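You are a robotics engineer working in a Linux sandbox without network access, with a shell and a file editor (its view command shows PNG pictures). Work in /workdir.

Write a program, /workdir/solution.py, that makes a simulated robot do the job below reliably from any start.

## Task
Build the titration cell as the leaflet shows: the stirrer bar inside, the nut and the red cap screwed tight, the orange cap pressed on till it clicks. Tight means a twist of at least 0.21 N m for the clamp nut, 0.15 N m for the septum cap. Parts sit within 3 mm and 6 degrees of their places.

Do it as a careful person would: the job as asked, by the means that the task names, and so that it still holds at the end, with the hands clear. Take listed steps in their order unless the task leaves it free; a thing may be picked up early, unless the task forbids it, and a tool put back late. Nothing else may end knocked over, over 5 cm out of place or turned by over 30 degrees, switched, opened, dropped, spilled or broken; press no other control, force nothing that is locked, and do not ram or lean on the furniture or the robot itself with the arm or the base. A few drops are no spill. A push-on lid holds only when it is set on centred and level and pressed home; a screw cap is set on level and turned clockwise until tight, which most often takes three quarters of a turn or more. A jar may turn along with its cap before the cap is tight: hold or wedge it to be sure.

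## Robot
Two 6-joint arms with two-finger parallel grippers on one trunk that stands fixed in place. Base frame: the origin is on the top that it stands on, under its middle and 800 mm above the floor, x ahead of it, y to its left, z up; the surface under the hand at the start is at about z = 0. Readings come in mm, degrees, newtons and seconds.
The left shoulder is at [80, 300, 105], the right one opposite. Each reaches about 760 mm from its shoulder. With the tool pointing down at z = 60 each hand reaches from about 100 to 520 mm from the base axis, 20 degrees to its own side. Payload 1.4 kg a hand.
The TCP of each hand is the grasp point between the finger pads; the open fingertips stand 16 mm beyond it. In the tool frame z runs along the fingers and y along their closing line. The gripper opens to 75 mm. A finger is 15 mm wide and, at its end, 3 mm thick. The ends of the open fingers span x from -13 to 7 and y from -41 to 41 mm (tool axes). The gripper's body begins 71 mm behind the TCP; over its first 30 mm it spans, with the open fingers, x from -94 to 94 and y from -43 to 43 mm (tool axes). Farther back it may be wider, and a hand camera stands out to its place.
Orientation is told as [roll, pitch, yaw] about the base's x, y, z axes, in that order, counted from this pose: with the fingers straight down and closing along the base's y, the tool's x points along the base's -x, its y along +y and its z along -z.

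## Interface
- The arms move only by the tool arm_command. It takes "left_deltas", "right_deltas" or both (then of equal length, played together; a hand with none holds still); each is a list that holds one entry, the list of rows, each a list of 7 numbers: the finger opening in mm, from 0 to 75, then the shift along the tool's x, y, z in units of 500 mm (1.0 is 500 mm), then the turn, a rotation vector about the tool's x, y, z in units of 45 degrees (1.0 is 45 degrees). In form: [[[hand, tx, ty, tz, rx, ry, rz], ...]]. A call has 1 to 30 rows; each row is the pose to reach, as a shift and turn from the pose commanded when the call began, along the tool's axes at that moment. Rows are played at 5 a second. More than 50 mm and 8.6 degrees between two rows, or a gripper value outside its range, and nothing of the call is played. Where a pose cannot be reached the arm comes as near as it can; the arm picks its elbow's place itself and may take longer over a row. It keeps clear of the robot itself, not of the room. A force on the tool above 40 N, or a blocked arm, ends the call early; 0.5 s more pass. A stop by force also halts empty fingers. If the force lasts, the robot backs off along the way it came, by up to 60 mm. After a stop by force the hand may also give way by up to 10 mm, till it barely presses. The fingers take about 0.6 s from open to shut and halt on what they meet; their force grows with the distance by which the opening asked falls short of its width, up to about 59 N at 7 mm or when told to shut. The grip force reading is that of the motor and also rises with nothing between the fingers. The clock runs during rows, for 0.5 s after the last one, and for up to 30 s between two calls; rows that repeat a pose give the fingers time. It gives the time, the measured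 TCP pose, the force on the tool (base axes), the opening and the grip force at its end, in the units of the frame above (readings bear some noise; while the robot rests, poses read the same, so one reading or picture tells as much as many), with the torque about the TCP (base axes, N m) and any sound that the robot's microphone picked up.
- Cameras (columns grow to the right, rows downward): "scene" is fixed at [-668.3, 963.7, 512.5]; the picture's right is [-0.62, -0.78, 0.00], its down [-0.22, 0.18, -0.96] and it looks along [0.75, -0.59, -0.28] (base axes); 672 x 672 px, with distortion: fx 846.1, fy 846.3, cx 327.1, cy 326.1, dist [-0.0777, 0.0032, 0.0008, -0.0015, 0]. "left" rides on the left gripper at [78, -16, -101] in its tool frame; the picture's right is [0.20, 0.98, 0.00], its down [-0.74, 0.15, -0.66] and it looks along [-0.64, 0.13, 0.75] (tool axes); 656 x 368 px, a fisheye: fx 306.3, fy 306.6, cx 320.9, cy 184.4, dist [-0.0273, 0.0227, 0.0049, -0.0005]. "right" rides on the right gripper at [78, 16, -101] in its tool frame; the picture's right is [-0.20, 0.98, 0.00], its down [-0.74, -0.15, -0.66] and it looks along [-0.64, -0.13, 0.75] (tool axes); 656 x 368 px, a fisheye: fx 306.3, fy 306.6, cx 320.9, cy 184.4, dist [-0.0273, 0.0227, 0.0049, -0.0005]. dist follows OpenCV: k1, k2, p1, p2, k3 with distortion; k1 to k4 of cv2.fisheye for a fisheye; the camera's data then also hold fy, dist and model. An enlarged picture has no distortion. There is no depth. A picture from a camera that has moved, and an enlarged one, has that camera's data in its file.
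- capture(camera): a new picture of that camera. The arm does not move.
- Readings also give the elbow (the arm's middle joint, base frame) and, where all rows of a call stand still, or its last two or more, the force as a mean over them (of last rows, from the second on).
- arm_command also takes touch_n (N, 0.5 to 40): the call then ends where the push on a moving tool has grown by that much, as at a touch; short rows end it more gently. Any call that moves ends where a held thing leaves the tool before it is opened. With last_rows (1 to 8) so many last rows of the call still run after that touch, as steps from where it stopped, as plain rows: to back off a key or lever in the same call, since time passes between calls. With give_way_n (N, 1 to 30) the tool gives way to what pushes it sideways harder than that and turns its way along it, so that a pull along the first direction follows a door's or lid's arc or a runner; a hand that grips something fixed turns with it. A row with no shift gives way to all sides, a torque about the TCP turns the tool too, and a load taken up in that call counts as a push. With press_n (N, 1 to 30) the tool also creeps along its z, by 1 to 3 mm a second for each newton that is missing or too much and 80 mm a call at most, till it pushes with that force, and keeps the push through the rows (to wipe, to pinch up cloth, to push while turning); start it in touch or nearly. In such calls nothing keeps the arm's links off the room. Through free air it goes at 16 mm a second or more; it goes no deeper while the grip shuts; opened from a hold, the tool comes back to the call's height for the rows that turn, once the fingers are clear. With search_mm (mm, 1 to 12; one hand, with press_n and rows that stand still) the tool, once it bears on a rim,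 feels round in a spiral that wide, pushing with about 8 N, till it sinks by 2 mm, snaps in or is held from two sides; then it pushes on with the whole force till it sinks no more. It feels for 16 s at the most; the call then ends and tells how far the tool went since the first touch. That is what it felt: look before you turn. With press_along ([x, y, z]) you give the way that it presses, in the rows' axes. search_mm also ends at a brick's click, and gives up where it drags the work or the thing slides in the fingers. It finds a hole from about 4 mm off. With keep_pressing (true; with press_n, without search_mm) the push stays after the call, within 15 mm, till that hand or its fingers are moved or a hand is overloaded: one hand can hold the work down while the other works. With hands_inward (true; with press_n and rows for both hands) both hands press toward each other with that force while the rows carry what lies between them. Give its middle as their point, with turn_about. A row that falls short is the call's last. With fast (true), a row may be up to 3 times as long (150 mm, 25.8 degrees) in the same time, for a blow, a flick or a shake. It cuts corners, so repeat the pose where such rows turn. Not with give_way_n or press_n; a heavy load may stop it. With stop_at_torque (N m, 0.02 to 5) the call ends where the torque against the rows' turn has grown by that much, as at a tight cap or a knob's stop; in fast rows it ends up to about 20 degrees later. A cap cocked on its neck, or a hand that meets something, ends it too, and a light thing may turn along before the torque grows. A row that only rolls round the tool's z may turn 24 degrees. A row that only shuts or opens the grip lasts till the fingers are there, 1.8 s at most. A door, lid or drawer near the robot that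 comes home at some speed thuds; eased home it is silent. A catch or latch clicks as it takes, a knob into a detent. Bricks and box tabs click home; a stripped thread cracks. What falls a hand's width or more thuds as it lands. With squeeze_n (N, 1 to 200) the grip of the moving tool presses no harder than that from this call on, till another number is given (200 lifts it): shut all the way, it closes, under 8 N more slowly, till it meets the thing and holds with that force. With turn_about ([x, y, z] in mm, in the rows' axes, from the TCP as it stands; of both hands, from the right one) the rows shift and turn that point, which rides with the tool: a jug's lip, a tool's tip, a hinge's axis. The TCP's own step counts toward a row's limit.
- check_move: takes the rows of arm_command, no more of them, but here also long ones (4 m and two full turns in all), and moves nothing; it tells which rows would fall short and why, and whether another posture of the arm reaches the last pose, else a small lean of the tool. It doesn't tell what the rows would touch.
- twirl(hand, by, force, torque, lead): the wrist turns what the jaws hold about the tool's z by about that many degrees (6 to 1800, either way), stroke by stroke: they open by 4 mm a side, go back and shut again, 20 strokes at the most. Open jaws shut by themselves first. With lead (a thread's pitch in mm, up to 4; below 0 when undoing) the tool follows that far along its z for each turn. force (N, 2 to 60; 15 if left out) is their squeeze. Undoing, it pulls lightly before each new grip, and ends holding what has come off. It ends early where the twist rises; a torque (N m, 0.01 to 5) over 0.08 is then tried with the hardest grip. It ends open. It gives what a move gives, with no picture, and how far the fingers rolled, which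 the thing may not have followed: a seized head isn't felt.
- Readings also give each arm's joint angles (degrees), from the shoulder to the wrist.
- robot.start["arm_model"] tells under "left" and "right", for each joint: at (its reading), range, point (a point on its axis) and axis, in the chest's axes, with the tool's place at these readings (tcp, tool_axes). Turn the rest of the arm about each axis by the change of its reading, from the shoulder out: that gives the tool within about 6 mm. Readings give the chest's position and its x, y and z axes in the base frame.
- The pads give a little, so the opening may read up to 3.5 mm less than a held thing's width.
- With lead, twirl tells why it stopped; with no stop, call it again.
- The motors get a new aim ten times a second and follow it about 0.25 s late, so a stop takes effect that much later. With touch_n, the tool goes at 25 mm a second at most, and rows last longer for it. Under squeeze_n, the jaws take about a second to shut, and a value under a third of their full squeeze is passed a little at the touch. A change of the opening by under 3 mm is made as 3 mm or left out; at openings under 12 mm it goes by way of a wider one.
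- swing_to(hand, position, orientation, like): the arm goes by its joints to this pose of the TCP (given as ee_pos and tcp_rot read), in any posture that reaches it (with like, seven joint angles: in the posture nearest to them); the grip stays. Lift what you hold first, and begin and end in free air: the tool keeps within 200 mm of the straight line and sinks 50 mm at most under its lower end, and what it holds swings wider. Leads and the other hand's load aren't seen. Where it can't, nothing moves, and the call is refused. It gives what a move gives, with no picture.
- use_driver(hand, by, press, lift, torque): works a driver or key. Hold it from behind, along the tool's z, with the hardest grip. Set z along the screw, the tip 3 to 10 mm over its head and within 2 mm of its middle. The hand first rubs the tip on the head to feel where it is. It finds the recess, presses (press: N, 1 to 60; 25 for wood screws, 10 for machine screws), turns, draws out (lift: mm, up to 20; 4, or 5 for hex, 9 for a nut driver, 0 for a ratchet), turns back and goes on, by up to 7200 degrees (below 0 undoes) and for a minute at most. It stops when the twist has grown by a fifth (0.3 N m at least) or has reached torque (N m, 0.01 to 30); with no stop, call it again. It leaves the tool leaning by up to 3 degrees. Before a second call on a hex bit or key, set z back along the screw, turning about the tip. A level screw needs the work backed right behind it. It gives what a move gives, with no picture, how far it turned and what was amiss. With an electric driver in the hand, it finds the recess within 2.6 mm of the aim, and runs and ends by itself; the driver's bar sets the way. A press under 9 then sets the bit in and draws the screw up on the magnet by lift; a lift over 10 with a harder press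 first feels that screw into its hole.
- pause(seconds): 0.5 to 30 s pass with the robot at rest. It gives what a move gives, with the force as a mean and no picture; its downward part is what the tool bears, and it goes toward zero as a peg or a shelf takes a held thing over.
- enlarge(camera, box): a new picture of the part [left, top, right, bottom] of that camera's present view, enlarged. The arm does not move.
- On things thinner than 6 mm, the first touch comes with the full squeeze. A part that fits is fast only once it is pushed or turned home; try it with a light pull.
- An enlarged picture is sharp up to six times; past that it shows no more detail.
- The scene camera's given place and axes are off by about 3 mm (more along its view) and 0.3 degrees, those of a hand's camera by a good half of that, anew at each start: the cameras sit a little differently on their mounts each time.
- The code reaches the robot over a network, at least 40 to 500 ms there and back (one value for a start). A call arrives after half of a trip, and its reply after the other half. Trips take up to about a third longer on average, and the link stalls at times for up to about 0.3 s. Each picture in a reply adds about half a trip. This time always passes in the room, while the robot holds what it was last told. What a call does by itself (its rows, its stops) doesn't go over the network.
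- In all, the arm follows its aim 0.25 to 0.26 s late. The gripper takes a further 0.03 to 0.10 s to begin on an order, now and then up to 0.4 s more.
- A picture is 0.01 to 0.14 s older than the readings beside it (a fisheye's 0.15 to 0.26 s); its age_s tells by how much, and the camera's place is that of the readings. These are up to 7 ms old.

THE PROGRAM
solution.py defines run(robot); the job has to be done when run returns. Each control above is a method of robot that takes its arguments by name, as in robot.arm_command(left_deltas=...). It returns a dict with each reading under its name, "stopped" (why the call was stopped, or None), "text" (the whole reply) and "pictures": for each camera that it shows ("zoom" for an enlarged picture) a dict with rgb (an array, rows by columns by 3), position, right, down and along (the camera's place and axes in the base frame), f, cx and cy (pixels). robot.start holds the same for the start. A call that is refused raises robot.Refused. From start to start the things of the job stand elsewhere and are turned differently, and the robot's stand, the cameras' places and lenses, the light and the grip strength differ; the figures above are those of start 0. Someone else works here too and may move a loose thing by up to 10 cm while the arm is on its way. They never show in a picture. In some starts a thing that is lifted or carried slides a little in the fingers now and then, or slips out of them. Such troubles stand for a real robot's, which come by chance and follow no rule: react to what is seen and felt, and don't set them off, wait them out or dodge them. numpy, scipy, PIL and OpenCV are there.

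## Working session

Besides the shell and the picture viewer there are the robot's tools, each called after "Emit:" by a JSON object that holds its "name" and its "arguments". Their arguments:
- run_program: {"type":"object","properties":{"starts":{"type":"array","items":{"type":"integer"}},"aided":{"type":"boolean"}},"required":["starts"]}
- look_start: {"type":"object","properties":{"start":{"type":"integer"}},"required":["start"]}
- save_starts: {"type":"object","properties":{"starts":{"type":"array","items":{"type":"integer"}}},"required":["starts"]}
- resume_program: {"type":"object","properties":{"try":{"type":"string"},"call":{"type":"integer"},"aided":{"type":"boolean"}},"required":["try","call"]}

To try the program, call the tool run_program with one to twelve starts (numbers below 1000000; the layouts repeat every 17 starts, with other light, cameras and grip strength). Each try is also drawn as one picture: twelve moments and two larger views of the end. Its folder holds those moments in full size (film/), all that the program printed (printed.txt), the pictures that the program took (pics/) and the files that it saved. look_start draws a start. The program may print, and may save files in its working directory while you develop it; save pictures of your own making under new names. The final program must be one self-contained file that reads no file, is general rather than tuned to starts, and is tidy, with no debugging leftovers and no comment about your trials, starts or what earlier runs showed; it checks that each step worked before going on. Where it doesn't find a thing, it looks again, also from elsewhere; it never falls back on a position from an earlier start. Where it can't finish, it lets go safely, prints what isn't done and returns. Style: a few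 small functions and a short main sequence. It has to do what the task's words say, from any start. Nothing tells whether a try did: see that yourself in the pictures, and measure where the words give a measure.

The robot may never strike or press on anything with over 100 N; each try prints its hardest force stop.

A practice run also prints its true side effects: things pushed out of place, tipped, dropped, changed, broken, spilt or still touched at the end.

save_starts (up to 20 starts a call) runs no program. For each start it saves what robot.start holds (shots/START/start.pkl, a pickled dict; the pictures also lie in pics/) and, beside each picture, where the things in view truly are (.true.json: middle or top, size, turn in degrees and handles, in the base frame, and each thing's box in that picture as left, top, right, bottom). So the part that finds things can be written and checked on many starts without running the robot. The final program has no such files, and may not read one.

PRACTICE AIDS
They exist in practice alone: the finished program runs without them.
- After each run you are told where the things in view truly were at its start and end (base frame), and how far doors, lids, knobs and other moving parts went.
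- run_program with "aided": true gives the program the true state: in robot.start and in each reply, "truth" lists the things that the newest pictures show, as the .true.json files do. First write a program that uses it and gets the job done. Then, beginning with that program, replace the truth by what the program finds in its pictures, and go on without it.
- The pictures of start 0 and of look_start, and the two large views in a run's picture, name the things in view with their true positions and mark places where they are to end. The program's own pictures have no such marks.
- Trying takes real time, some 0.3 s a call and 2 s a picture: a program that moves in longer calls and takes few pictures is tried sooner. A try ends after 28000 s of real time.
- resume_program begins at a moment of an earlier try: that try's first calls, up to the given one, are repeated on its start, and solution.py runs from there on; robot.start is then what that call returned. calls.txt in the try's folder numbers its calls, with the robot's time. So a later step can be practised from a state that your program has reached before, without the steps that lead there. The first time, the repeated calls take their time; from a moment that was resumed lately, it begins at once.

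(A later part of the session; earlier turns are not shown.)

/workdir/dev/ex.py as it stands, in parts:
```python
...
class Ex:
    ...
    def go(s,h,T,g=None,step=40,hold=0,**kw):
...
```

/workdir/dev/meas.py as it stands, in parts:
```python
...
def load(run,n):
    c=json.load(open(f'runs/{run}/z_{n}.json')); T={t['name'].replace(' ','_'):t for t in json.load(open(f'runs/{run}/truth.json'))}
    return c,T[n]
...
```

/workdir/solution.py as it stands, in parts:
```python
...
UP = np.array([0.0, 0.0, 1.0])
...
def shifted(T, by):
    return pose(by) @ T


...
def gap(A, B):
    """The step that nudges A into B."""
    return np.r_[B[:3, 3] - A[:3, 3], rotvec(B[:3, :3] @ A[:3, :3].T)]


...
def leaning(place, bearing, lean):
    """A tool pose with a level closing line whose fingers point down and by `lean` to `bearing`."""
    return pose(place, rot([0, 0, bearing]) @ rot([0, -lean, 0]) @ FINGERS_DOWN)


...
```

```bash
cd /workdir && ls && wc -l src/*.py dev/*.py && cat src/10_geometry.py src/20_solids.py src/30_parts.py
```

```text
dev
pics
runs
shots
solution.py
src
start0
   83 src/10_geometry.py
   89 src/20_solids.py
   18 src/30_parts.py
  138 src/40_vision.py
   67 src/50_kinematics.py
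   46 dev/base.py
   30 dev/ex.py
   39 dev/lib.py
   11 dev/m2.py
   22 dev/main1.py
   13 dev/main2.py
   34 dev/main3.py
   23 dev/meas.py
   12 dev/mont.py
   10 dev/t1.py
   14 dev/t2.py
    8 dev/t3.py
   20 dev/t4.py
   12 dev/t5.py
   24 dev/t6.py
    4 dev/t7.py
   16 dev/t8.py
   13 dev/t9.py
  746 total
"""Builds the titration cell of the leaflet with two arms and their hand cameras.

Every part is a solid of known shape.  Its pose is measured by fitting the edges of that shape
to camera pictures, and the arms are steered by what the cameras see.  Units: mm, degrees, N.
"""
import itertools

import cv2
import numpy as np
from scipy.optimize import least_squares
from scipy.spatial import ConvexHull
from scipy.spatial.transform import Rotation

# ---------------------------------------------------------------- poses (4 x 4 matrices)

UP = np.array([0.0, 0.0, 1.0])
FINGERS_DOWN = np.diag([-1.0, 1.0, -1.0])
inv, norm = np.linalg.inv, np.linalg.norm


def unit(v):
    return np.asarray(v, float) / (norm(v, axis=-1, keepdims=True) + 1e-12)


def rot(vector):
    """The rotation matrix of a rotation vector in degrees."""
    return cv2.Rodrigues(np.radians(np.array(vector, float)))[0]


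def rotvec(R):
    return np.degrees(Rotation.from_matrix(R[:3, :3]).as_rotvec())


def pose(place=(0, 0, 0), R=np.eye(3)):
    T = np.eye(4)
    T[:3, :3], T[:3, 3] = R, place
    return T


def spin(degrees):
    return pose(R=rot([0, 0, degrees]))


def carry(T, points):
    return np.asarray(points, float) @ T[:3, :3].T + T[:3, 3]


def shifted(T, by):
    return pose(by) @ T


def nudged(T, step):
    """T shifted by step[:3] and turned about its own origin by step[3:], in outer axes."""
    return pose(T[:3, 3] + step[:3], rot(step[3:]) @ T[:3, :3])


def gap(A, B):
    """The step that nudges A into B."""
    return np.r_[B[:3, 3] - A[:3, 3], rotvec(B[:3, :3] @ A[:3, :3].T)]


def swing(a, b):
    """The smallest rotation vector that turns direction a into direction b."""
    axis = np.cross(a, b)
    return unit(axis) * np.degrees(np.arctan2(norm(axis), np.dot(a, b)))


def angle(a, b):
    return np.degrees(np.arctan2(norm(np.cross(a, b)), np.dot(a, b)))


def heading(v):
    return np.degrees(np.arctan2(v[1], v[0]))


def wrap(degrees):
    return (degrees + 180) % 360 - 180


def circle(n):
    a = np.arange(n) * 2 * np.pi / n
    return np.c_[np.cos(a), np.sin(a), np.zeros(n)]


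# ---------------------------------------------------------------- solids

class Lathe:
    """A solid turned about an upright axis; its (radius, height) profile runs up the outside."""

    def __init__(self, profile, at=(0, 0), clear=False, smooth=()):
        self.profile, self.at, self.clear = np.array(profile, float), np.r_[at, 0.0], clear
        run = unit(np.diff(self.profile, axis=0))
        self.outward = np.c_[run[:, 1], -run[:, 0]]
        self.corners = [i for i, (r, _) in enumerate(self.profile) if r > 0 and i not in smooth]

    def edges(self, eye, step):
        """Points, tangents and outward directions of the rims and outlines seen from the eye."""
        found = []
        for i in self.corners:
            r, z = self.profile[i]
            ring = circle(max(10, int(2 * np.pi * r / step)))
            out = unit(self.outward[max(i - 1, 0):i + 1].sum(0))
            found.append((ring * r + UP * z + self.at, np.cross(UP, ring), ring * out[0] + UP * out[1]))
        e = eye - self.at
        for (r0, z0), (r1, z1) in zip(self.profile, self.profile[1:]):
            if z1 - z0 < max(1.5, 0.7 * step):
                continue
            cosine = (r0 + (r1 - r0) * (e[2] - z0) / (z1 - z0)) / (np.hypot(e[0], e[1]) + 1e-9)
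            n = max(1, int((z1 - z0) / step))
            for side in (-1, 1) if abs(cosine) < 1 else ():
                a = np.arctan2(e[1], e[0]) + side * np.arccos(cosine)
                out = np.array([np.cos(a), np.sin(a), 0])
                along = out * (r1 - r0) + UP * (z1 - z0)
                points = self.at + out * r0 + UP * z0 + np.outer((np.arange(n) + 0.5) / n, along)
                found.append((points, np.tile(unit(along), (n, 1)), np.tile(out, (n, 1))))
        return found

    def hides(self, eye, points):
        if self.clear:
            return np.zeros(len(points), bool)
        e, d = eye - self.at, (points - eye)[:, None]
        (r0, z0), (r1, z1) = self.profile[:-1].T, self.profile[1:].T
        rise = np.where(abs(z1 - z0) < 1e-3, 1e-3, z1 - z0)
        ra, rb = r0 + (r1 - r0) * (e[2] - z0) / rise, (r1 - r0) * d[..., 2] / rise
        a = d[..., 0] ** 2 + d[..., 1] ** 2 - rb ** 2 + 1e-12
        b = e[0] * d[..., 0] + e[1] * d[..., 1] - ra * rb
        square = b ** 2 - a * (e[0] ** 2 + e[1] ** 2 - ra ** 2)
        hit = np.zeros(len(points), bool)
        for side in (-1, 1):
            t = (-b + side * np.sqrt(abs(square))) / a
            share = (e[2] + t * d[..., 2] - z0) / rise
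            hit |= ((square > 0) & (t > 0) & (t < 1) & (share >= 0) & (share <= 1)).any(1)
        return hit


class Block:
    """The convex hull of some corners, with straight edges to be seen along the given paths."""

    def __init__(self, corners, paths=()):
        self.corners = np.array(corners, float)
        self.planes = np.unique(ConvexHull(self.corners).equations.round(4), axis=0)
        self.paths = [np.array(path, float) for path in paths]

    def edges(self, eye, step):
        found = []
        for path in self.paths:
            length = np.r_[0, np.cumsum(norm(np.diff(path, axis=0), axis=1))]
            s = np.arange(min(step, length[-1]) / 2, length[-1], step)
            i = np.searchsorted(length, s) - 1
            along = unit(path[i + 1] - path[i])
            points = path[i] + along * (s - length[i])[:, None]
            found.append((points, along, unit(points - self.corners.mean(0))))
        return found

    def hides(self, eye, points):
        start = self.planes[:, :3] @ eye + self.planes[:, 3] + 0.15
        slope = (points - eye) @ self.planes[:, :3].T + 1e-9
        t = -start / slope
        enter, leave = np.where(slope < 0, t, 0).max(1), np.where(slope > 0, t, 1).min(1)
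        return np.maximum(enter, 0) < np.minimum(leave, 1)


def hidden(eye, points, bodies):
    """Which points the bodies, given as (solids, pose), hide from the eye."""
    mask = np.zeros(len(points), bool)
    for solids, T in bodies:
        back = inv(T)
        e, p = carry(back, eye), carry(back, points)
        for solid in solids:
            mask[~mask] = solid.hides(e, p[~mask])
    return mask


def socket(at, foot, top, outer, bore, funnel, depth=12):
    """A port: a tube with a broken outer edge and a funnel into its bore."""
    return Lathe([(outer, foot), (outer, top - 0.5), (outer - 0.5, top), (bore + funnel, top),
                  (bore, top - funnel), (bore, top - depth)], at, smooth=[5])


def lid_solids(R=49, top=20.4, ear=66, earR=15, under=6.3, hole=4.35, bx=22, by=20, wy=-31, bigR=15, bigB=10.3, bigT=38.4, sR=9.4,sB=6.2,sT=32.4,wR=8,wB=4.1,wT=46.4,fun=1.2):
    ring = circle(48)[:, :2]
    rim = np.vstack([ring * R, ring * earR + [0, ear]])
    rim = rim[ConvexHull(rim).vertices]
    loop = [np.c_[np.vstack([rim, rim[:1]]), np.full(len(rim) + 1, z)] for z in (under, top)]
    tip = [p[p[:, 1] > R * 0.5] for p in loop]
    return [Block(np.vstack(loop), [loop[1], tip[0][np.argsort(-tip[0][:, 0])]]),
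            Lathe([(0, 0), (R, 0), (R, top - 0.3)], smooth=[2]),
            Lathe([(hole, top + 0.1), (hole, top)], (0, ear), smooth=[1]),
            socket((0, 0), top, bigT, bigR, bigB, fun), socket((-bx, by), top, sT, sR, sB, fun),
            socket((bx, by), top, sT, sR, sB, fun), socket((0, wy), top, wT, wR, wB, fun)]
```

```bash
cd /workdir && cat src/40_vision.py src/50_kinematics.py dev/lib.py dev/ex.py dev/mont.py
```

```text
# ---------------------------------------------------------------- pictures and edge fitting

class View:
    """One picture with its camera, and the bodies that may stand in the way."""

    def __init__(self, picture, screens=()):
        axes = np.c_[picture["right"], picture["down"], picture["along"]]
        self.T = pose(picture["position"], Rotation.from_matrix(axes).as_matrix())
        self.lens, self.rgb, self.screens = picture, picture["rgb"], list(screens)
        self.size = np.array(self.rgb.shape[1::-1])
        self.smooth = cv2.GaussianBlur(self.rgb.astype(np.float32), (0, 0), 0.9)

    @property
    def eye(self):
        return self.T[:3, 3]

    def project(self, points):
        p = (np.asarray(points) - self.eye) @ self.T[:3, :3]
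        xy, k = p[..., :2] / np.maximum(p[..., 2:], 1e-3), self.lens.get("dist")
        if self.lens.get("model") == "fisheye":
            t = np.arctan2(norm(p[..., :2], axis=-1, keepdims=True), p[..., 2:])
            xy = unit(p[..., :2]) * t * np.polyval([*k[3::-1], 1], np.minimum(t, 1.5) ** 2)
        elif k is not None:
            x, y, r2 = xy[..., 0], xy[..., 1], np.minimum((xy ** 2).sum(-1), 2.5)
            scale = 1 + k[0] * r2 + k[1] * r2 ** 2 + k[4] * r2 ** 3
            xy = np.stack([x * scale + 2 * k[2] * x * y + k[3] * (r2 + 2 * x * x),
                           y * scale + 2 * k[3] * x * y + k[2] * (r2 + 2 * y * y)], -1)
        f = self.lens["f"]
        return xy * [f, self.lens.get("fy", f)] + [self.lens["cx"] - 0.5, self.lens["cy"] - 0.5]

    def slopes(self, points):
        """Pixels per mm for shifts of the points along x, y and z, as (n, 3, 2)."""
        return (self.project(points[:, None] + 0.1 * np.eye(3)) - self.project(points)[:, None]) * 10

    def scale(self, point):
        """Pixels per mm across the line of sight at a point."""
        return np.sqrt(np.linalg.svd(self.slopes(np.array([point]))[0])[1].prod()) + 1e-6

    def inside(self, uv, margin=3):
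        return ((uv > margin) & (uv < self.size - margin)).all(-1)

    def outline(self, solids, T, step):
        """The edges of a body that show in this picture: points, pixels, normals in the picture."""
        eye = carry(inv(T), self.eye)
        points, along, out = (np.vstack(x) for x in zip(*(e for s in solids for e in s.edges(eye, step))))
        probes, points = carry(T, points + 0.2 * out), carry(T, points)
        uv = self.project(points)
        keep = self.inside(uv)
        keep[keep] = ~hidden(self.eye, probes[keep], [(solids, T)] + self.screens)
        tangent = unit(self.project(points[keep] + 0.1 * along[keep] @ T[:3, :3].T) - uv[keep])
        return points[keep], uv[keep], tangent[:, ::-1] * [1, -1]

    def crossings(self, uv, normals, reach):
        """Where edges of the picture cross each normal, and how clear they are (0 to 1)."""
        s = np.arange(-reach - 2, reach + 3)
        sideways = normals[:, ::-1] * [1, -1]
        line = uv[:, None] + normals[:, None] * s[:, None]
        profile = sum(cv2.remap(self.smooth, (line + sideways[:, None] * k).astype(np.float32), None,
                                cv2.INTER_LINEAR, borderMode=cv2.BORDER_REPLICATE)
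                      for k in (-3, -1.5, 0, 1.5, 3)) / 5
        g = norm(profile[:, 2:] - profile[:, :-2], axis=2)
        before, here, after = g[:, :-2], g[:, 1:-1], g[:, 2:]
        peak = (here > before) & (here >= after)
        offsets = s[2:-2] + np.where(peak, 0.5 * (after - before) / (2 * here - before - after + 1e-9), 0)
        grain = self.grain * np.sqrt((profile[:, 2:-2].mean(2) + 30) / 110)
        return offsets, peak * here ** 3 / (here ** 3 + grain ** 3)

    @property
    def grain(self):
        """The contrast above which an edge stands out from the picture's noise."""
        if not hasattr(self, "_grain"):
            steps = norm(self.smooth[::3, 2::3][:, :self.size[0] // 3 - 1]
                         - self.smooth[::3, ::3][:, :self.size[0] // 3 - 1], axis=2)
            self._grain = max(2.5, 2.5 * np.percentile(steps, 40))
        return self._grain


def edge_equations(view, solids, T, centre, blur, step):
    """Normal equations for the nudge about a centre that lays a body's edges on the picture's."""
    scale = view.scale(centre)
    points, uv, normals = view.outline(solids, T, max(step, 3 / scale))
    if len(points) < 6:
        return np.zeros((6, 6)), np.zeros(6), 0, 0
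    sigma = max(blur * scale, 0.9)
    offsets, clear = view.crossings(uv, normals, int(3 * sigma) + 1)
    pull = clear * np.exp(-0.5 * (offsets / sigma) ** 2)
    total = pull.sum(1)
    miss, weight = (pull * offsets).sum(1) / (total + 1e-9), total / (total + 0.25)
    along = np.einsum("nij,nj->ni", view.slopes(points), normals)
    J = np.c_[along, np.radians(np.cross(points - centre, along))]
    weight = weight / (2 * sigma) ** 2
    return J.T @ (J * weight[:, None]), J.T @ (weight * miss), pull.max(1).sum(), len(points)


def fit(views, solids, T, slack=(10, 5), blurs=(1.5, 1, 0.7, 0.5, 0.35, 0.25, 0.15, 0.15), step=1.5):
    """Refine a body's pose.  Returns it with the share of its edges found, and their number."""
    first, prior = T, np.diag(np.repeat(1.0 / np.square(slack), 3))
    for blur in np.repeat(blurs, 2):
        H, b, found, count = (sum(x) for x in zip(*(
            edge_equations(view, solids, T, T[:3, 3], blur, step) for view in views)))
        T = nudged(T, np.linalg.solve(H + prior, b + prior @ gap(T, first)))
    return T, found / max(count, 1), count


def edge_maps(view, shrink, bins=8):
    """How clearly an edge of each direction passes near each pixel of the shrunken picture."""
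    small = cv2.resize(np.sqrt(view.smooth + 8) * 16, None, fx=shrink, fy=shrink, interpolation=cv2.INTER_AREA)
    gx, gy = cv2.Sobel(small, -1, 1, 0, scale=0.25), cv2.Sobel(small, -1, 0, 1, scale=0.25)
    xx, xy, yy = (gx * gx).sum(2), (gx * gy).sum(2), (gy * gy).sum(2)
    power, direction = np.hypot(xx - yy, 2 * xy), np.arctan2(2 * xy, xx - yy)
    clear = power / (power + (2.5 * np.sqrt(np.median(power)) + 6) ** 2)
    maps = [clear * np.exp(4 * (np.cos(direction - 2 * np.pi * k / bins) - 1)) for k in range(bins)]
    maps = [cv2.GaussianBlur(m.astype(np.float32), (0, 0), 0.9) for m in maps]
    return [m - 0.6 * cv2.blur(m, (11, 11)) for m in maps]


def seek(view, solids, guesses, reach, cell):
    """Slide each guess across the line of sight by up to `reach`; the poses that match best."""
    scale = view.scale(guesses[0][:3, 3])
    shrink = min(1.0, 1 / (cell * scale))
    n = int(reach * scale * shrink) + 1
    maps = [np.pad(m, n) for m in edge_maps(view, shrink)]
    found = []
    for T in guesses:
        points, uv, normals = view.outline(solids, T, 2 / (scale * shrink))
        if len(points) < 10:
            continue
        bins = np.round(np.arctan2(normals[:, 1], normals[:, 0]) * len(maps) / np.pi).astype(int) % len(maps)
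        cells = np.unique(np.c_[((uv + 0.5) * shrink).astype(int), bins], axis=0)
        score = sum(maps[k][v:v + 2 * n + 1, u:u + 2 * n + 1] for u, v, k in cells
                    if v + 2 * n < maps[0].shape[0] and u + 2 * n < maps[0].shape[1]) / (len(cells) + 10)
        for v, u in np.argwhere(score == cv2.dilate(score, np.ones((5, 5)))):
            found.append((score[v, u], T, points.mean(0), np.array([u - n, v - n]) / shrink))
    found.sort(key=lambda f: -f[0])
    return [shifted(T, np.linalg.pinv(view.slopes(centre[None])[0].T) @ pixels)
            for _, T, centre, pixels in found[:4]]


# ---------------------------------------------------------------- arm kinematics

def tool_pose(reply, side):
    R = Rotation.from_euler("xyz", reply[side + "_tcp_rot"], degrees=True).as_matrix()
    return pose(reply[side + "_ee_pos"], R @ FINGERS_DOWN)


def leaning(place, bearing, lean):
    """A tool pose with a level closing line whose fingers point down and by `lean` to `bearing`."""
    return pose(place, rot([0, 0, bearing]) @ rot([0, -lean, 0]) @ FINGERS_DOWN)


class Linkage:
    """One arm: a turret, three parallel pitch joints, a side swing and a roll."""

    def __init__(self, start, side):
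        model, used = start["arm_model"][side], [0, 1, 3, 4, 5, 6]
        self.at, self.range = np.array(model["at"])[used], np.array(model["range"])[used]
        self.points = np.array(model["point"])[used] + start["chest position"]
        self.axes = unit(np.array(model["axis"])[used])
        tool = Rotation.from_matrix(np.transpose(model["tool_axes"])).as_matrix()
        self.tool = pose(np.add(model["tcp"], start["chest position"]), tool)
        self.wrist = self.points[5] + self.axes[5] * ((self.points[4] - self.points[5]) @ self.axes[5])
        self.crank = carry(inv(self.tool), self.wrist)
        self.base, self.shoulder = self.points[0], self.points[1]
        self.lengths = norm(np.diff(np.vstack([self.points[1:4], self.wrist]), axis=0), axis=1)
        self.signs = np.sign([self.axes[0][2], 1, 1, 1, self.axes[4] @ unit(self.wrist - self.base),
                              -self.axes[5] @ tool[:, 2]])
        self.zero = self.at - self.signs * self._angles(self.tool[None])[0][0]

    def _angles(self, T):
        x, z = T[:, :3, 0], T[:, :3, 2]
        wrist = T[:, :3, :3] @ self.crank + T[:, :3, 3]
        out = unit((wrist - self.base) * [1, 1, 0])
        side = np.cross(UP, out)
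        down = unit(z - side * (z * side).sum(1, keepdims=True))
        knuckle = wrist - down * self.lengths[2]
        shoulder = self.base * [1, 1, 0] + UP * self.shoulder[2] + out * norm((self.shoulder - self.base)[:2])
        ahead, high = ((knuckle - shoulder) * out).sum(1), (knuckle - shoulder)[:, 2]
        span, (a, b) = np.hypot(ahead, high), self.lengths[:2]
        upper = np.arctan2(ahead, high) - np.arccos(np.clip((a * a + span ** 2 - b * b) / (2 * a * span), -1, 1))
        bend = np.arccos(np.clip((span ** 2 - a * a - b * b) / (2 * a * b), -1, 1))
        pitch = np.pi - np.arctan2((down * out).sum(1), -down[:, 2])
        back = np.cross(side, down)
        roll = np.arctan2((np.cross(back, x) * -z).sum(1), (back * x).sum(1))
        q = np.c_[np.arctan2(out[:, 1], out[:, 0]), upper, bend, pitch - upper - bend,
                  np.arcsin((z * side).sum(1)), roll]
        elbow = shoulder + a * (out * np.sin(upper)[:, None] + UP * np.cos(upper)[:, None])
        return np.degrees(q), np.stack([shoulder, elbow, knuckle, wrist], 1)

    def solve(self, T):
        """For a stack of tool poses: joint angles, the least room to a joint's end, the arm's bends."""
        q, bends = self._angles(np.reshape(T, (-1, 4, 4)))
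        room = q[:, 2] - 12
        q = self.zero + self.signs * q
        return q, np.minimum(room, np.minimum(q - self.range[:, 0], self.range[:, 1] - q).min(1)), bends

    def forward(self, q):
        """The tool pose at these joint angles, with a point on each joint's axis and that axis."""
        T, points, axes = np.eye(4), [], []
        for point, axis, turn in zip(self.points, self.axes, q - self.at):
            points.append(carry(T, point))
            axes.append(T[:3, :3] @ axis)
            T = T @ pose(point, rot(axis * turn)) @ pose(-point)
        return T @ self.tool, np.array(points), np.array(axes)

import glob, json, pickle, sys
sys.path.insert(0,'/workdir/dev')
for _f in sorted(glob.glob('/workdir/src/*.py')):
    exec(compile(open(_f).read(),_f,'exec'))
from mont import mont
np.set_printoptions(precision=2,suppress=True,linewidth=160)
def loadpic(stem):
    p=json.load(open(stem+'.json')); p['rgb']=cv2.imread(stem+'.png')[:,:,::-1].copy(); return p
def overlay(view,bodies,k=1,step=1.0):
    im=cv2.resize(view.rgb[:,:,::-1].copy(),None,fx=k,fy=k,interpolation=cv2.INTER_CUBIC)
    for solids,T in bodies:
        _,uv,_=view.outline(solids,T,max(step,4/k/view.scale(T[:3,3])))
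        for u,v in uv: cv2.circle(im,(int(((u+.5)*k-.5)*16),int(((v+.5)*k-.5)*16)),12,(255,0,255),-1,cv2.LINE_AA,4)
    return im
def shape_report(items,solids,blur=0.3,free=(1,1,1,1),minn=15):
    """items: [(view,T)] -> per circle / wall least-squares corrections"""
    acc={}
    for view,T in items:
        eye=carry(inv(T),view.eye); scale=view.scale(T[:3,3]); R=T[:3,:3]
        for si,s in enumerate(solids):
            for gi,(p,al,out) in enumerate(s.edges(eye,max(0.7,3/scale))):
                P=carry(T,p); uv=view.project(P); keep=view.inside(uv)
                keep[keep]=~hidden(view.eye,carry(T,p+.2*out)[keep],[(solids,T)]+view.screens)
                if keep.sum()<1: continue
                p,al,P,uv,out=p[keep],al[keep],P[keep],uv[keep],out[keep]
                nr=unit(view.project(P+.1*al@R.T)-uv)[:,::-1]*[1,-1]; sg=max(blur*scale,.9)
                off,cl=view.crossings(uv,nr,int(3*sg)+1); pull=cl*np.exp(-.5*(off/sg)**2)
                j=pull.argmax(1); ii=np.arange(len(j)); miss=off[ii,j]; w=pull[ii,j]
                a=np.einsum('nij,nj->ni',view.slopes(P),nr)@R
                if isinstance(s,Lathe):
                    rad=unit((p-s.at)*[1,1,0]); key=(si,'c',*s.profile[s.corners[gi]]) if gi<len(s.corners) else (si,'w',round(float(norm((p-s.at)[:,:2],axis=1).mean()),1),round(float(p[:,2].mean())))
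                else: rad=unit(np.cross(al,UP)); rad*=np.sign((rad*out).sum(1))[:,None]; key=(si,'p',gi,round(float(p[0,2])))
                J=np.c_[(a*rad).sum(1),a[:,2],a[:,0],a[:,1]]*free
                acc.setdefault(key,[]).append(np.c_[J,miss,w])
    for key in sorted(acc):
        A=np.vstack(acc[key]); J,m,w=A[:,:4],A[:,4],A[:,5]
        if len(A)<minn: continue
        x=np.linalg.solve(J.T@(J*w[:,None])+np.eye(4)*30,J.T@(w*m))
        print(key[0],key[1],'%5.1f %5.1f'%key[2:],'n%5d found %.2f'%(len(A),w.mean()),'dr,dz,dx,dy',x.round(2))

import json, pickle
class Ex:
    def __init__(s,robot):
        s.r=robot; s.last=robot.start; s.log=[]
        s.T={h:tool_pose(robot.start,h) for h in('left','right')}
        s.g={h:75 for h in('left','right')}
        s.K={h:Linkage(robot.start,h) for h in('left','right')}
    def go(s,h,T,g=None,step=40,hold=0,**kw):
        if g is not None: s.g[h]=g
        d=gap(s.T[h],T); R=s.T[h][:3,:3]
        n=int(max(1,np.ceil(norm(d[:3])/step),np.ceil(norm(d[3:])/8)))
        rows=[[s.g[h],*(d[:3]@R*k/n/500),*(d[3:]@R*k/n/45)] for k in range(1,n+1)]
        rows+= [rows[-1]]*hold
        s.last=s.r.arm_command(**{h+'_deltas':[rows]},**kw)
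        s.T[h]=T
        return s.last
    def show(s,h,tag=''):
        l=s.last
        print(tag,'t',l['clock'],'err',gap(s.T[h],tool_pose(l,h)).round(1),'F',l[h+'_wrist_force'],'T',l[h+'_torque'],'g',l[h+'_opening'],l[h+'_finger_force'],l['stopped'])
    def snap(s,cam,pts=None,tag=None,minw=110):
        if pts is None: r=s.r.capture(camera=cam); p=r['pictures'][cam]; s.full=p
        else:
            uv=View(s.full).project(pts); c=(uv.min(0)+uv.max(0))/2; w=max((uv.max(0)-uv.min(0)).max(),minw)/2; H,W=s.full['rgb'].shape[:2]
            r=s.r.enlarge(camera=cam,box=[int(max(0,c[0]-w)),int(max(0,c[1]-w)),int(min(W,c[0]+w)),int(min(H,c[1]+w))]); p=r['pictures']['zoom']
        s.log.append(dict(cam=cam,pic=p,tag=tag,zoom=pts is not None,read={k:v for k,v in s.last.items() if k not in('pictures','text','truth')},cmd=dict(s.T)))
        return p
    def save(s):
        pickle.dump(dict(log=s.log,start={k:v for k,v in s.r.start.items() if k!='pictures'}),open('log.pkl','wb'))
def tpose(t,off=(0,0)): return pose([*t['centre'][:2],0])@spin(t['yaw'])@pose([*off,0])
import sys, cv2, numpy as np
def mont(files,out,cols=2,scale=1.0,gamma=1.0):
    ims=[cv2.imread(f) if isinstance(f,str) else f for f in files]
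    h=max(i.shape[0] for i in ims); w=max(i.shape[1] for i in ims)
    ims=[cv2.copyMakeBorder(i,0,h-i.shape[0],0,w-i.shape[1],cv2.BORDER_CONSTANT) for i in ims]
    while len(ims)%cols: ims.append(np.zeros_like(ims[0]))
    m=np.vstack([np.hstack(ims[i:i+cols]) for i in range(0,len(ims),cols)])
    if scale!=1: m=cv2.resize(m,None,fx=scale,fy=scale,interpolation=cv2.INTER_AREA if scale<1 else cv2.INTER_CUBIC)
    if gamma!=1: m=(255*(m/255.)**gamma).astype(np.uint8)
    cv2.imwrite(out,m)
if __name__=='__main__':
    mont(sys.argv[5:],sys.argv[1],int(sys.argv[2]),float(sys.argv[3]),float(sys.argv[4]))
```

View /workdir/start0/pics/000_scene.png

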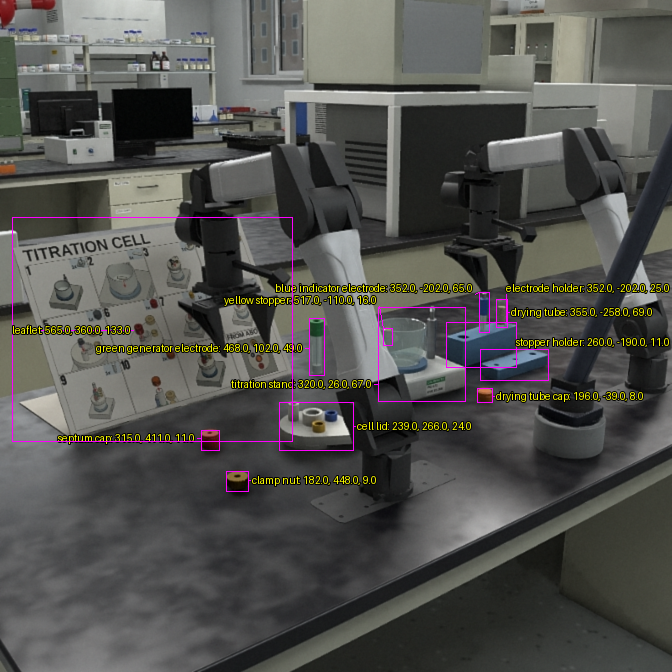

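```bash
cd /workdir && cat dev/main3.py dev/main2.py; ls runs runs/007* ; python3 -c "
import json
d=json.load(open('shots/0/pics/000_scene.true.json')) if False else None
import glob
print(glob.glob('shots/0/*'),glob.glob('shots/0/*/*'))
"
```

```text
def run(robot):
    np.set_printoptions(precision=1,suppress=True,linewidth=200)
    import sys; sys.stdout=open('log.txt','w')
    e=Ex(robot); h='left'; rng=np.random.default_rng(0); K=e.K[h]
    goal=leaning([340,200,200],-20,25); e.go(h,goal,g=0,hold=1); e.show(h)
    for k in range(3): e.last=robot.pause(seconds=2); e.show(h,'pause')
    for trial in range(4):
        goal=nudged(goal,np.r_[rng.uniform(-10,10,3),rng.uniform(-2,2,3)]); s=''
        for it in range(6):
            err=gap(tool_pose(e.last,h),goal); e.go(h,nudged(e.T[h],err),hold=1); s+=' %s'%gap(goal,tool_pose(e.last,h))[:3]
        print('settle',s,gap(goal,tool_pose(e.last,h))[3:])
    s=''
    for k in range(8):
        goal=shifted(goal,[0,0,-2]); e.go(h,shifted(e.T[h],[0,0,-2])); s+=' %s'%gap(goal,tool_pose(e.last,h))[:3]
    print('down',s); s=''
    for k in range(6):
        goal=shifted(goal,[0,0,2]); e.go(h,shifted(e.T[h],[0,0,2])); s+=' %s'%gap(goal,tool_pose(e.last,h))[:3]
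    print('up',s); s=''
    for d in [[0,1,0]]*6+[[0,-1,0]]*6:
        goal=shifted(goal,d); e.go(h,shifted(e.T[h],d)); s+=' %s'%gap(goal,tool_pose(e.last,h))[:3]
    print('side',s)
    for dz in(-30,30):
      for step in(40,5):
        e.go(h,shifted(e.T[h],[0,0,dz]),step=step); print('lag q',dz,step,(K.solve(tool_pose(e.last,h))[0][0]-K.solve(e.T[h])[0][0])*10,gap(e.T[h],tool_pose(e.last,h)))
    e.go(h,leaning([260,330,150],0,25)); e.go(h,leaning([260,330,45],0,25),hold=2); e.show(h)
    e.go(h,leaning([260,330,0],0,25),step=3,touch_n=4); print(e.last['text'][:60],e.last['left_ee_pos']); e.show(h,'touch')
    for k in range(4): e.go(h,shifted(e.T[h],[0,0,-2]),hold=2); print('push',e.last['left_ee_pos'],e.last['left_wrist_force'])
    for k in range(4): e.go(h,shifted(e.T[h],[0,0,4]),hold=2); print('back',e.last['left_ee_pos'],e.last['left_wrist_force'])
    down=(-UP@e.T[h][:3,:3]).tolist()
    for F in(8,20):
        e.go(h,e.T[h],hold=12,press_n=F,press_along=down); print('press',F,e.last['left_ee_pos'],e.last['left_wrist_force'],[l for l in e.last['text'].split('\n') if not l.startswith(('left_','right_','chest'))])
        e.go(h,e.T[h],hold=3); print(' after',e.last['left_ee_pos'],e.last['left_wrist_force'])
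    e.go(h,shifted(e.T[h],[0,0,30])); print(' up30',e.last['left_ee_pos'],e.last['left_wrist_force'])
    sys.stdout.flush()
def run(robot):
    e=Ex(robot); eye=robot.start['pictures']['scene']['position']; h='left'
    e.go(h,leaning([330,300,200],0,25))
    box=lambda T,lo,hi: carry(T,list(itertools.product(*zip(lo,hi))))
    for k,(T,g) in enumerate([(leaning([250,430,200],25,25),75),(leaning([250,430,200],25,25),20),
              (leaning([330,330,140],-75,0),75),(leaning([330,330,140],-75,0),20),(leaning([330,330,140],20,0),20),
              (leaning([130,520,250],85,70),75),(leaning([130,520,250],85,70),20)]):
        print(e.K[h].solve(T)[1])
        e.go(h,T,g=g,hold=3); e.show(h); e.snap('scene')
        e.snap('scene',box(T,(-100,-60,-150),(100,60,20)),tag='body')
        e.snap('scene',box(T,(-50,-50,-80),(20,50,20)),tag='fingers')
        e.snap(h,tag='own'); e.snap(h,box(T,(-10,-g/2-10,-20),(10,g/2+10,20)),tag='ownz')
    e.save()
runs:
002_start0
003_start0
004_start12
004_start6
005_start12
005_start29
006_start6
007_start6

runs/007_start6:
calls.txt
film
film.png
log.txt
pics
printed.txt
solution.py
['shots/0/start.pkl', 'shots/0/pics'] ['shots/0/pics/000_scene.png', 'shots/0/pics/000_left.json', 'shots/0/pics/000_left.png', 'shots/0/pics/000_scene.json', 'shots/0/pics/000_scene.true.json', 'shots/0/pics/000_right.true.json', 'shots/0/pics/000_right.png', 'shots/0/pics/000_left.true.json', 'shots/0/pics/000_right.json']
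```

```bash
cd /workdir && cat > dev/lay.py <<'E'
import json,glob,sys
short={'titration stand':'stand','cell lid':'lid','stirrer bar':'bar','septum':'sept','yellow stopper':'stop','blue indicator electrode':'blue','green generator electrode':'green','drying tube':'tube','clamp nut':'nut','septum cap':'red','drying tube cap':'org','electrode holder':'EH','stopper holder':'SH','leaflet':'leaf'}
def layout(s):
    out={}
    for f in glob.glob(f'/workdir/shots/{s%17}/pics/*.true.json'):
        d=json.load(open(f))
        d=d if isinstance(d,list) else d.get('things',d)
        for t in d: out[short[t['name']]]=t
    return out
if __name__=='__main__':
    for s in range(17):
        L=layout(s); print(s,' '.join('%s(%d,%d%s)'%(k,*L[k]['centre'][:2],',%d'%L[k]['yaw'] if k in('stand','lid','EH','SH','leaf') else '') for k in short.values() if k in L))
E
python3 dev/lay.py
```

```text
0 stand(320,26,175) lid(239,266,118) sept(388,-332) stop(517,-110) blue(352,-202) green(468,102) tube(355,-258) nut(182,448) red(315,411) org(196,-39) EH(352,-202,-87) SH(260,-190,-90) leaf(565,360,-86)
1 stand(173,-11,117) lid(331,177,-115) bar(301,-155) sept(438,-400) stop(545,-362) blue(391,-239) green(519,-276) tube(406,-293) nut(449,243) red(280,390) org(291,294) EH(391,-239,-75) SH(260,-290,-90) leaf(583,218,-90)
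2 stand(340,150,-90) lid(287,553,-121) bar(447,149) sept(434,-2) stop(453,-150) blue(381,-110) green(129,-179) tube(380,-166) nut(222,217) red(263,299) org(375,41) EH(381,-110,-91) SH(260,-90,-90) leaf(563,464,-85)
3 stand(413,-133,46) lid(164,-134,110) bar(174,-418) sept(170,-309) stop(262,-258) blue(355,-371) green(362,50) tube(340,-425) nut(-1,147) red(296,45) org(265,229) EH(355,-371,-105) SH(210,-340,-90) leaf(516,239,-88)
4 stand(304,15,10) lid(376,271,-25) sept(301,-192) stop(188,-255) blue(367,-204) green(507,-133) tube(374,-260) nut(183,175) red(299,152) org(128,-45) EH(367,-204,-83) SH(250,-188,-82) leaf(578,368,-91)
5 stand(316,-57,-81) lid(263,214,179) bar(110,-176) sept(160,-476) stop(129,-137) blue(399,-318) green(214,-213) tube(426,-366) nut(63,-120) red(260,59) org(152,205) EH(400,-317,-62) SH(210,-340,-90) leaf(532,97,-90)
6 stand(353,-87,-166) lid(339,112,-162) bar(187,-424) sept(170,-372) stop(290,-260) blue(478,-353) green(311,-493) tube(472,-409) nut(192,-93) red(437,162) org(195,69) EH(478,-353,-96) SH(260,-390,-90) leaf(581,155,-89)
7 stand(346,80,-86) lid(356,272,-92) sept(309,-330) stop(134,-157) blue(489,-64) green(232,-37) tube(490,-120) nut(242,242) red(419,368) org(323,434) EH(489,-64,-89) SH(260,-190,-90) leaf(572,343,-90)
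8 stand(366,-28,168) lid(197,175,87) bar(434,-293) stop(185,-189) blue(345,-240) green(141,-197) tube(339,-295) nut(392,331) red(321,367) org(217,-40) EH(345,-240,-96) SH(260,-290,-90) leaf(570,264,-92)
9 stand(340,-150,-90) lid(113,-129,-155) bar(343,-246) sept(297,-313) stop(377,-460) blue(474,-285) green(467,-153) tube(465,-341) nut(568,-96) red(329,254) org(197,-341) EH(473,-285,-99) SH(260,-390,-90) leaf(582,167,-89)
10 stand(373,-35,-29) lid(241,205,-33) bar(102,103) sept(149,-310) stop(193,-70) blue(318,-258) green(142,71) tube(304,-312) nut(232,34) red(276,374) org(234,90) EH(318,-258,-104) SH(210,-240,-90) leaf(533,329,-90)
11 stand(194,-93,-78) lid(135,100,6) bar(357,-451) sept(299,-494) stop(352,-90) blue(406,-329) green(333,9) tube(412,-384) nut(284,76) red(398,-144) org(345,-171) EH(406,-329,-84) SH(210,-340,-90) leaf(508,224,-88)
12 stand(286,29,-44) lid(318,304,124) bar(461,-25) sept(320,-211) stop(511,-164) blue(372,-182) green(457,-276) tube(375,-238) nut(435,300) red(131,81) org(448,-87) EH(372,-182,-87) SH(260,-190,-90) leaf(579,350,-90)
13 stand(327,-81,-19) lid(152,135,50) bar(296,-345) sept(299,-290) stop(517,-480) blue(468,-358) green(123,-171) tube(490,-409) nut(392,67) red(289,51) org(355,-285) EH(468,-358,-67) SH(260,-390,-90) leaf(569,121,-90)
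14 stand(437,98,87) lid(220,379,22) bar(307,-114) sept(460,-73) stop(378,-190) blue(386,-74) green(326,-207) tube(374,-129) nut(367,435) red(370,232) org(285,94) EH(386,-74,-102) SH(260,-90,-90) leaf(542,485,-95)
15 stand(233,-198,-84) lid(197,-12,-51) bar(319,-327) sept(469,-361) stop(200,-496) blue(436,-254) green(440,-115) tube(419,-307) nut(253,121) red(379,189) org(78,95) EH(436,-254,-107) SH(260,-390,-90) leaf(516,176,-88)
16 stand(291,29,-83) lid(138,447,47) bar(412,-124) sept(442,-31) stop(414,-362) blue(468,-190) green(121,-184) tube(457,-245) nut(318,158) red(340,387) org(285,345) EH(468,-190,-101) SH(260,-190,-90) leaf(583,323,-90)
```

```bash
cd /workdir && cat > dev/main4.py <<'E'
def run(robot):
    np.set_printoptions(precision=1,suppress=True,linewidth=200)
    import sys; sys.stdout=open('log.txt','w')
    e=Ex(robot); h='left'
    extra=lambda: [l for l in e.last['text'].split('\n') if not l.startswith(('left_','right_','chest','clock'))]
    P=lambda tag: print(tag,e.last['clock'],'cmd',e.T[h][:3,3],e.last['left_ee_pos'],e.last['left_tcp_rot'],'F',e.last['left_wrist_force'],e.last['left_torque'],e.last['stopped'])
    e.go(h,leaning([370,330,100],0,20),g=0); e.go(h,leaning([370,330,40],0,20),hold=2); P('above')
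    e.go(h,leaning([370,330,0],0,20),step=3,touch_n=5); P('touch'); print(e.last['text'])
    e.go(h,e.T[h],hold=2); P('still')
    for k in range(5): e.go(h,shifted(e.T[h],[0,0,-2]),hold=2); P('push')
    for k in range(6): e.go(h,shifted(e.T[h],[0,0,3]),hold=2); P('back')
    down=(-UP@e.T[h][:3,:3]).tolist()
    for F in(5,20,30):
        e.go(h,e.T[h],hold=15,press_n=F,press_along=down); P('press%d'%F); print(extra())
        e.go(h,e.T[h],hold=3); P(' after')
    e.go(h,shifted(e.T[h],[0,0,10]),hold=2); P('up10')
    e.go(h,shifted(e.T[h],[0,0,10]),hold=2); P('up10')
    e.go(h,e.T[h],hold=10,press_n=10,press_along=down,search_mm=4); P('search'); print(extra())
    e.go(h,e.T[h],hold=3); P(' after')
    e.go(h,shifted(e.T[h],[0,0,20]),hold=2); P('up20')
    e.go(h,shifted(e.T[h],[0,0,-40]),step=3); P('down40'); print(extra())
    e.go(h,e.T[h],hold=3); P(' after')
    e.go(h,shifted(e.T[h],[0,0,40]),hold=2); P('up40')
    T=leaning([260,330,30],0,25); d=gap(e.T[h],T); R=e.T[h][:3,:3]
    print(robot.check_move(left_deltas=[[[0,*(d[:3]@R/500),*(d[3:]@R/45)]]]))
    sys.stdout.flush()
E
cat src/*.py dev/ex.py dev/main4.py > solution.py
```

```text
(no output)
```

Emit:
{"name": "run_program", "arguments": {"starts": [6], "aided": true}}

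```text
start 6: the program ran to its end; ended at 63 s after 30 calls; force stops 0; side effects: none; picture: runs/008_start6/film.png
truly, at the start (base frame, mm): titration stand middle [353.0, -87.0, 67.0], turned -166.0 degrees; cell lid middle [339.0, 112.0, 24.0], turned -162.0 degrees; stirrer bar middle [187.0, -424.0, 15.0], turned -121.0 degrees; septum middle [170.0, -372.0, 8.0], turned 27.0 degrees; yellow stopper middle [290.0, -260.0, 16.0], turned 104.0 degrees; blue indicator electrode middle [478.0, -353.0, 65.0], turned -96.0 degrees; green generator electrode middle [311.0, -493.0, 49.0], turned 23.0 degrees; drying tube middle [472.0, -409.0, 69.0], turned -96.0 degrees; clamp nut middle [192.0, -93.0, 9.0], turned -179.0 degrees; septum cap middle [437.0, 162.0, 11.0], turned -22.0 degrees; drying tube cap middle [195.0, 69.0, 8.0], turned -97.0 degrees; leaflet middle [581.0, 155.0, 133.0], turned -89.0 degrees; stopper holder middle [260.0, -390.0, 11.0], turned -90.0 degrees; electrode holder middle [478.0, -353.0, 25.0], turned -96.0 degrees
truly, at the end (base frame, mm): titration stand middle [353.0, -87.0, 67.0], turned -166.0 degrees; cell lid middle [339.0, 112.0, 24.0], turned -162.0 degrees; stirrer bar middle [187.0, -424.0, 15.0], turned -121.0 degrees; septum middle [170.0, -372.0, 8.0], turned 27.0 degrees; yellow stopper middle [290.0, -260.0, 16.0], turned 104.0 degrees; blue indicator electrode middle [478.0, -353.0, 65.0], turned -96.0 degrees; green generator electrode middle [311.0, -493.0, 49.0], turned 23.0 degrees; drying tube middle [472.0, -409.0, 69.0], turned -96.0 degrees; clamp nut middle [192.0, -93.0, 9.0], turned -179.0 degrees; septum cap middle [437.0, 162.0, 11.0], turned -22.0 degrees; drying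 tube cap middle [195.0, 69.0, 8.0], turned -97.0 degrees; stopper holder middle [260.0, -390.0, 11.0], turned -90.0 degrees; leaflet middle [581.0, 155.0, 133.0], turned -89.0 degrees; electrode holder middle [478.0, -353.0, 25.0], turned -96.0 degrees
```

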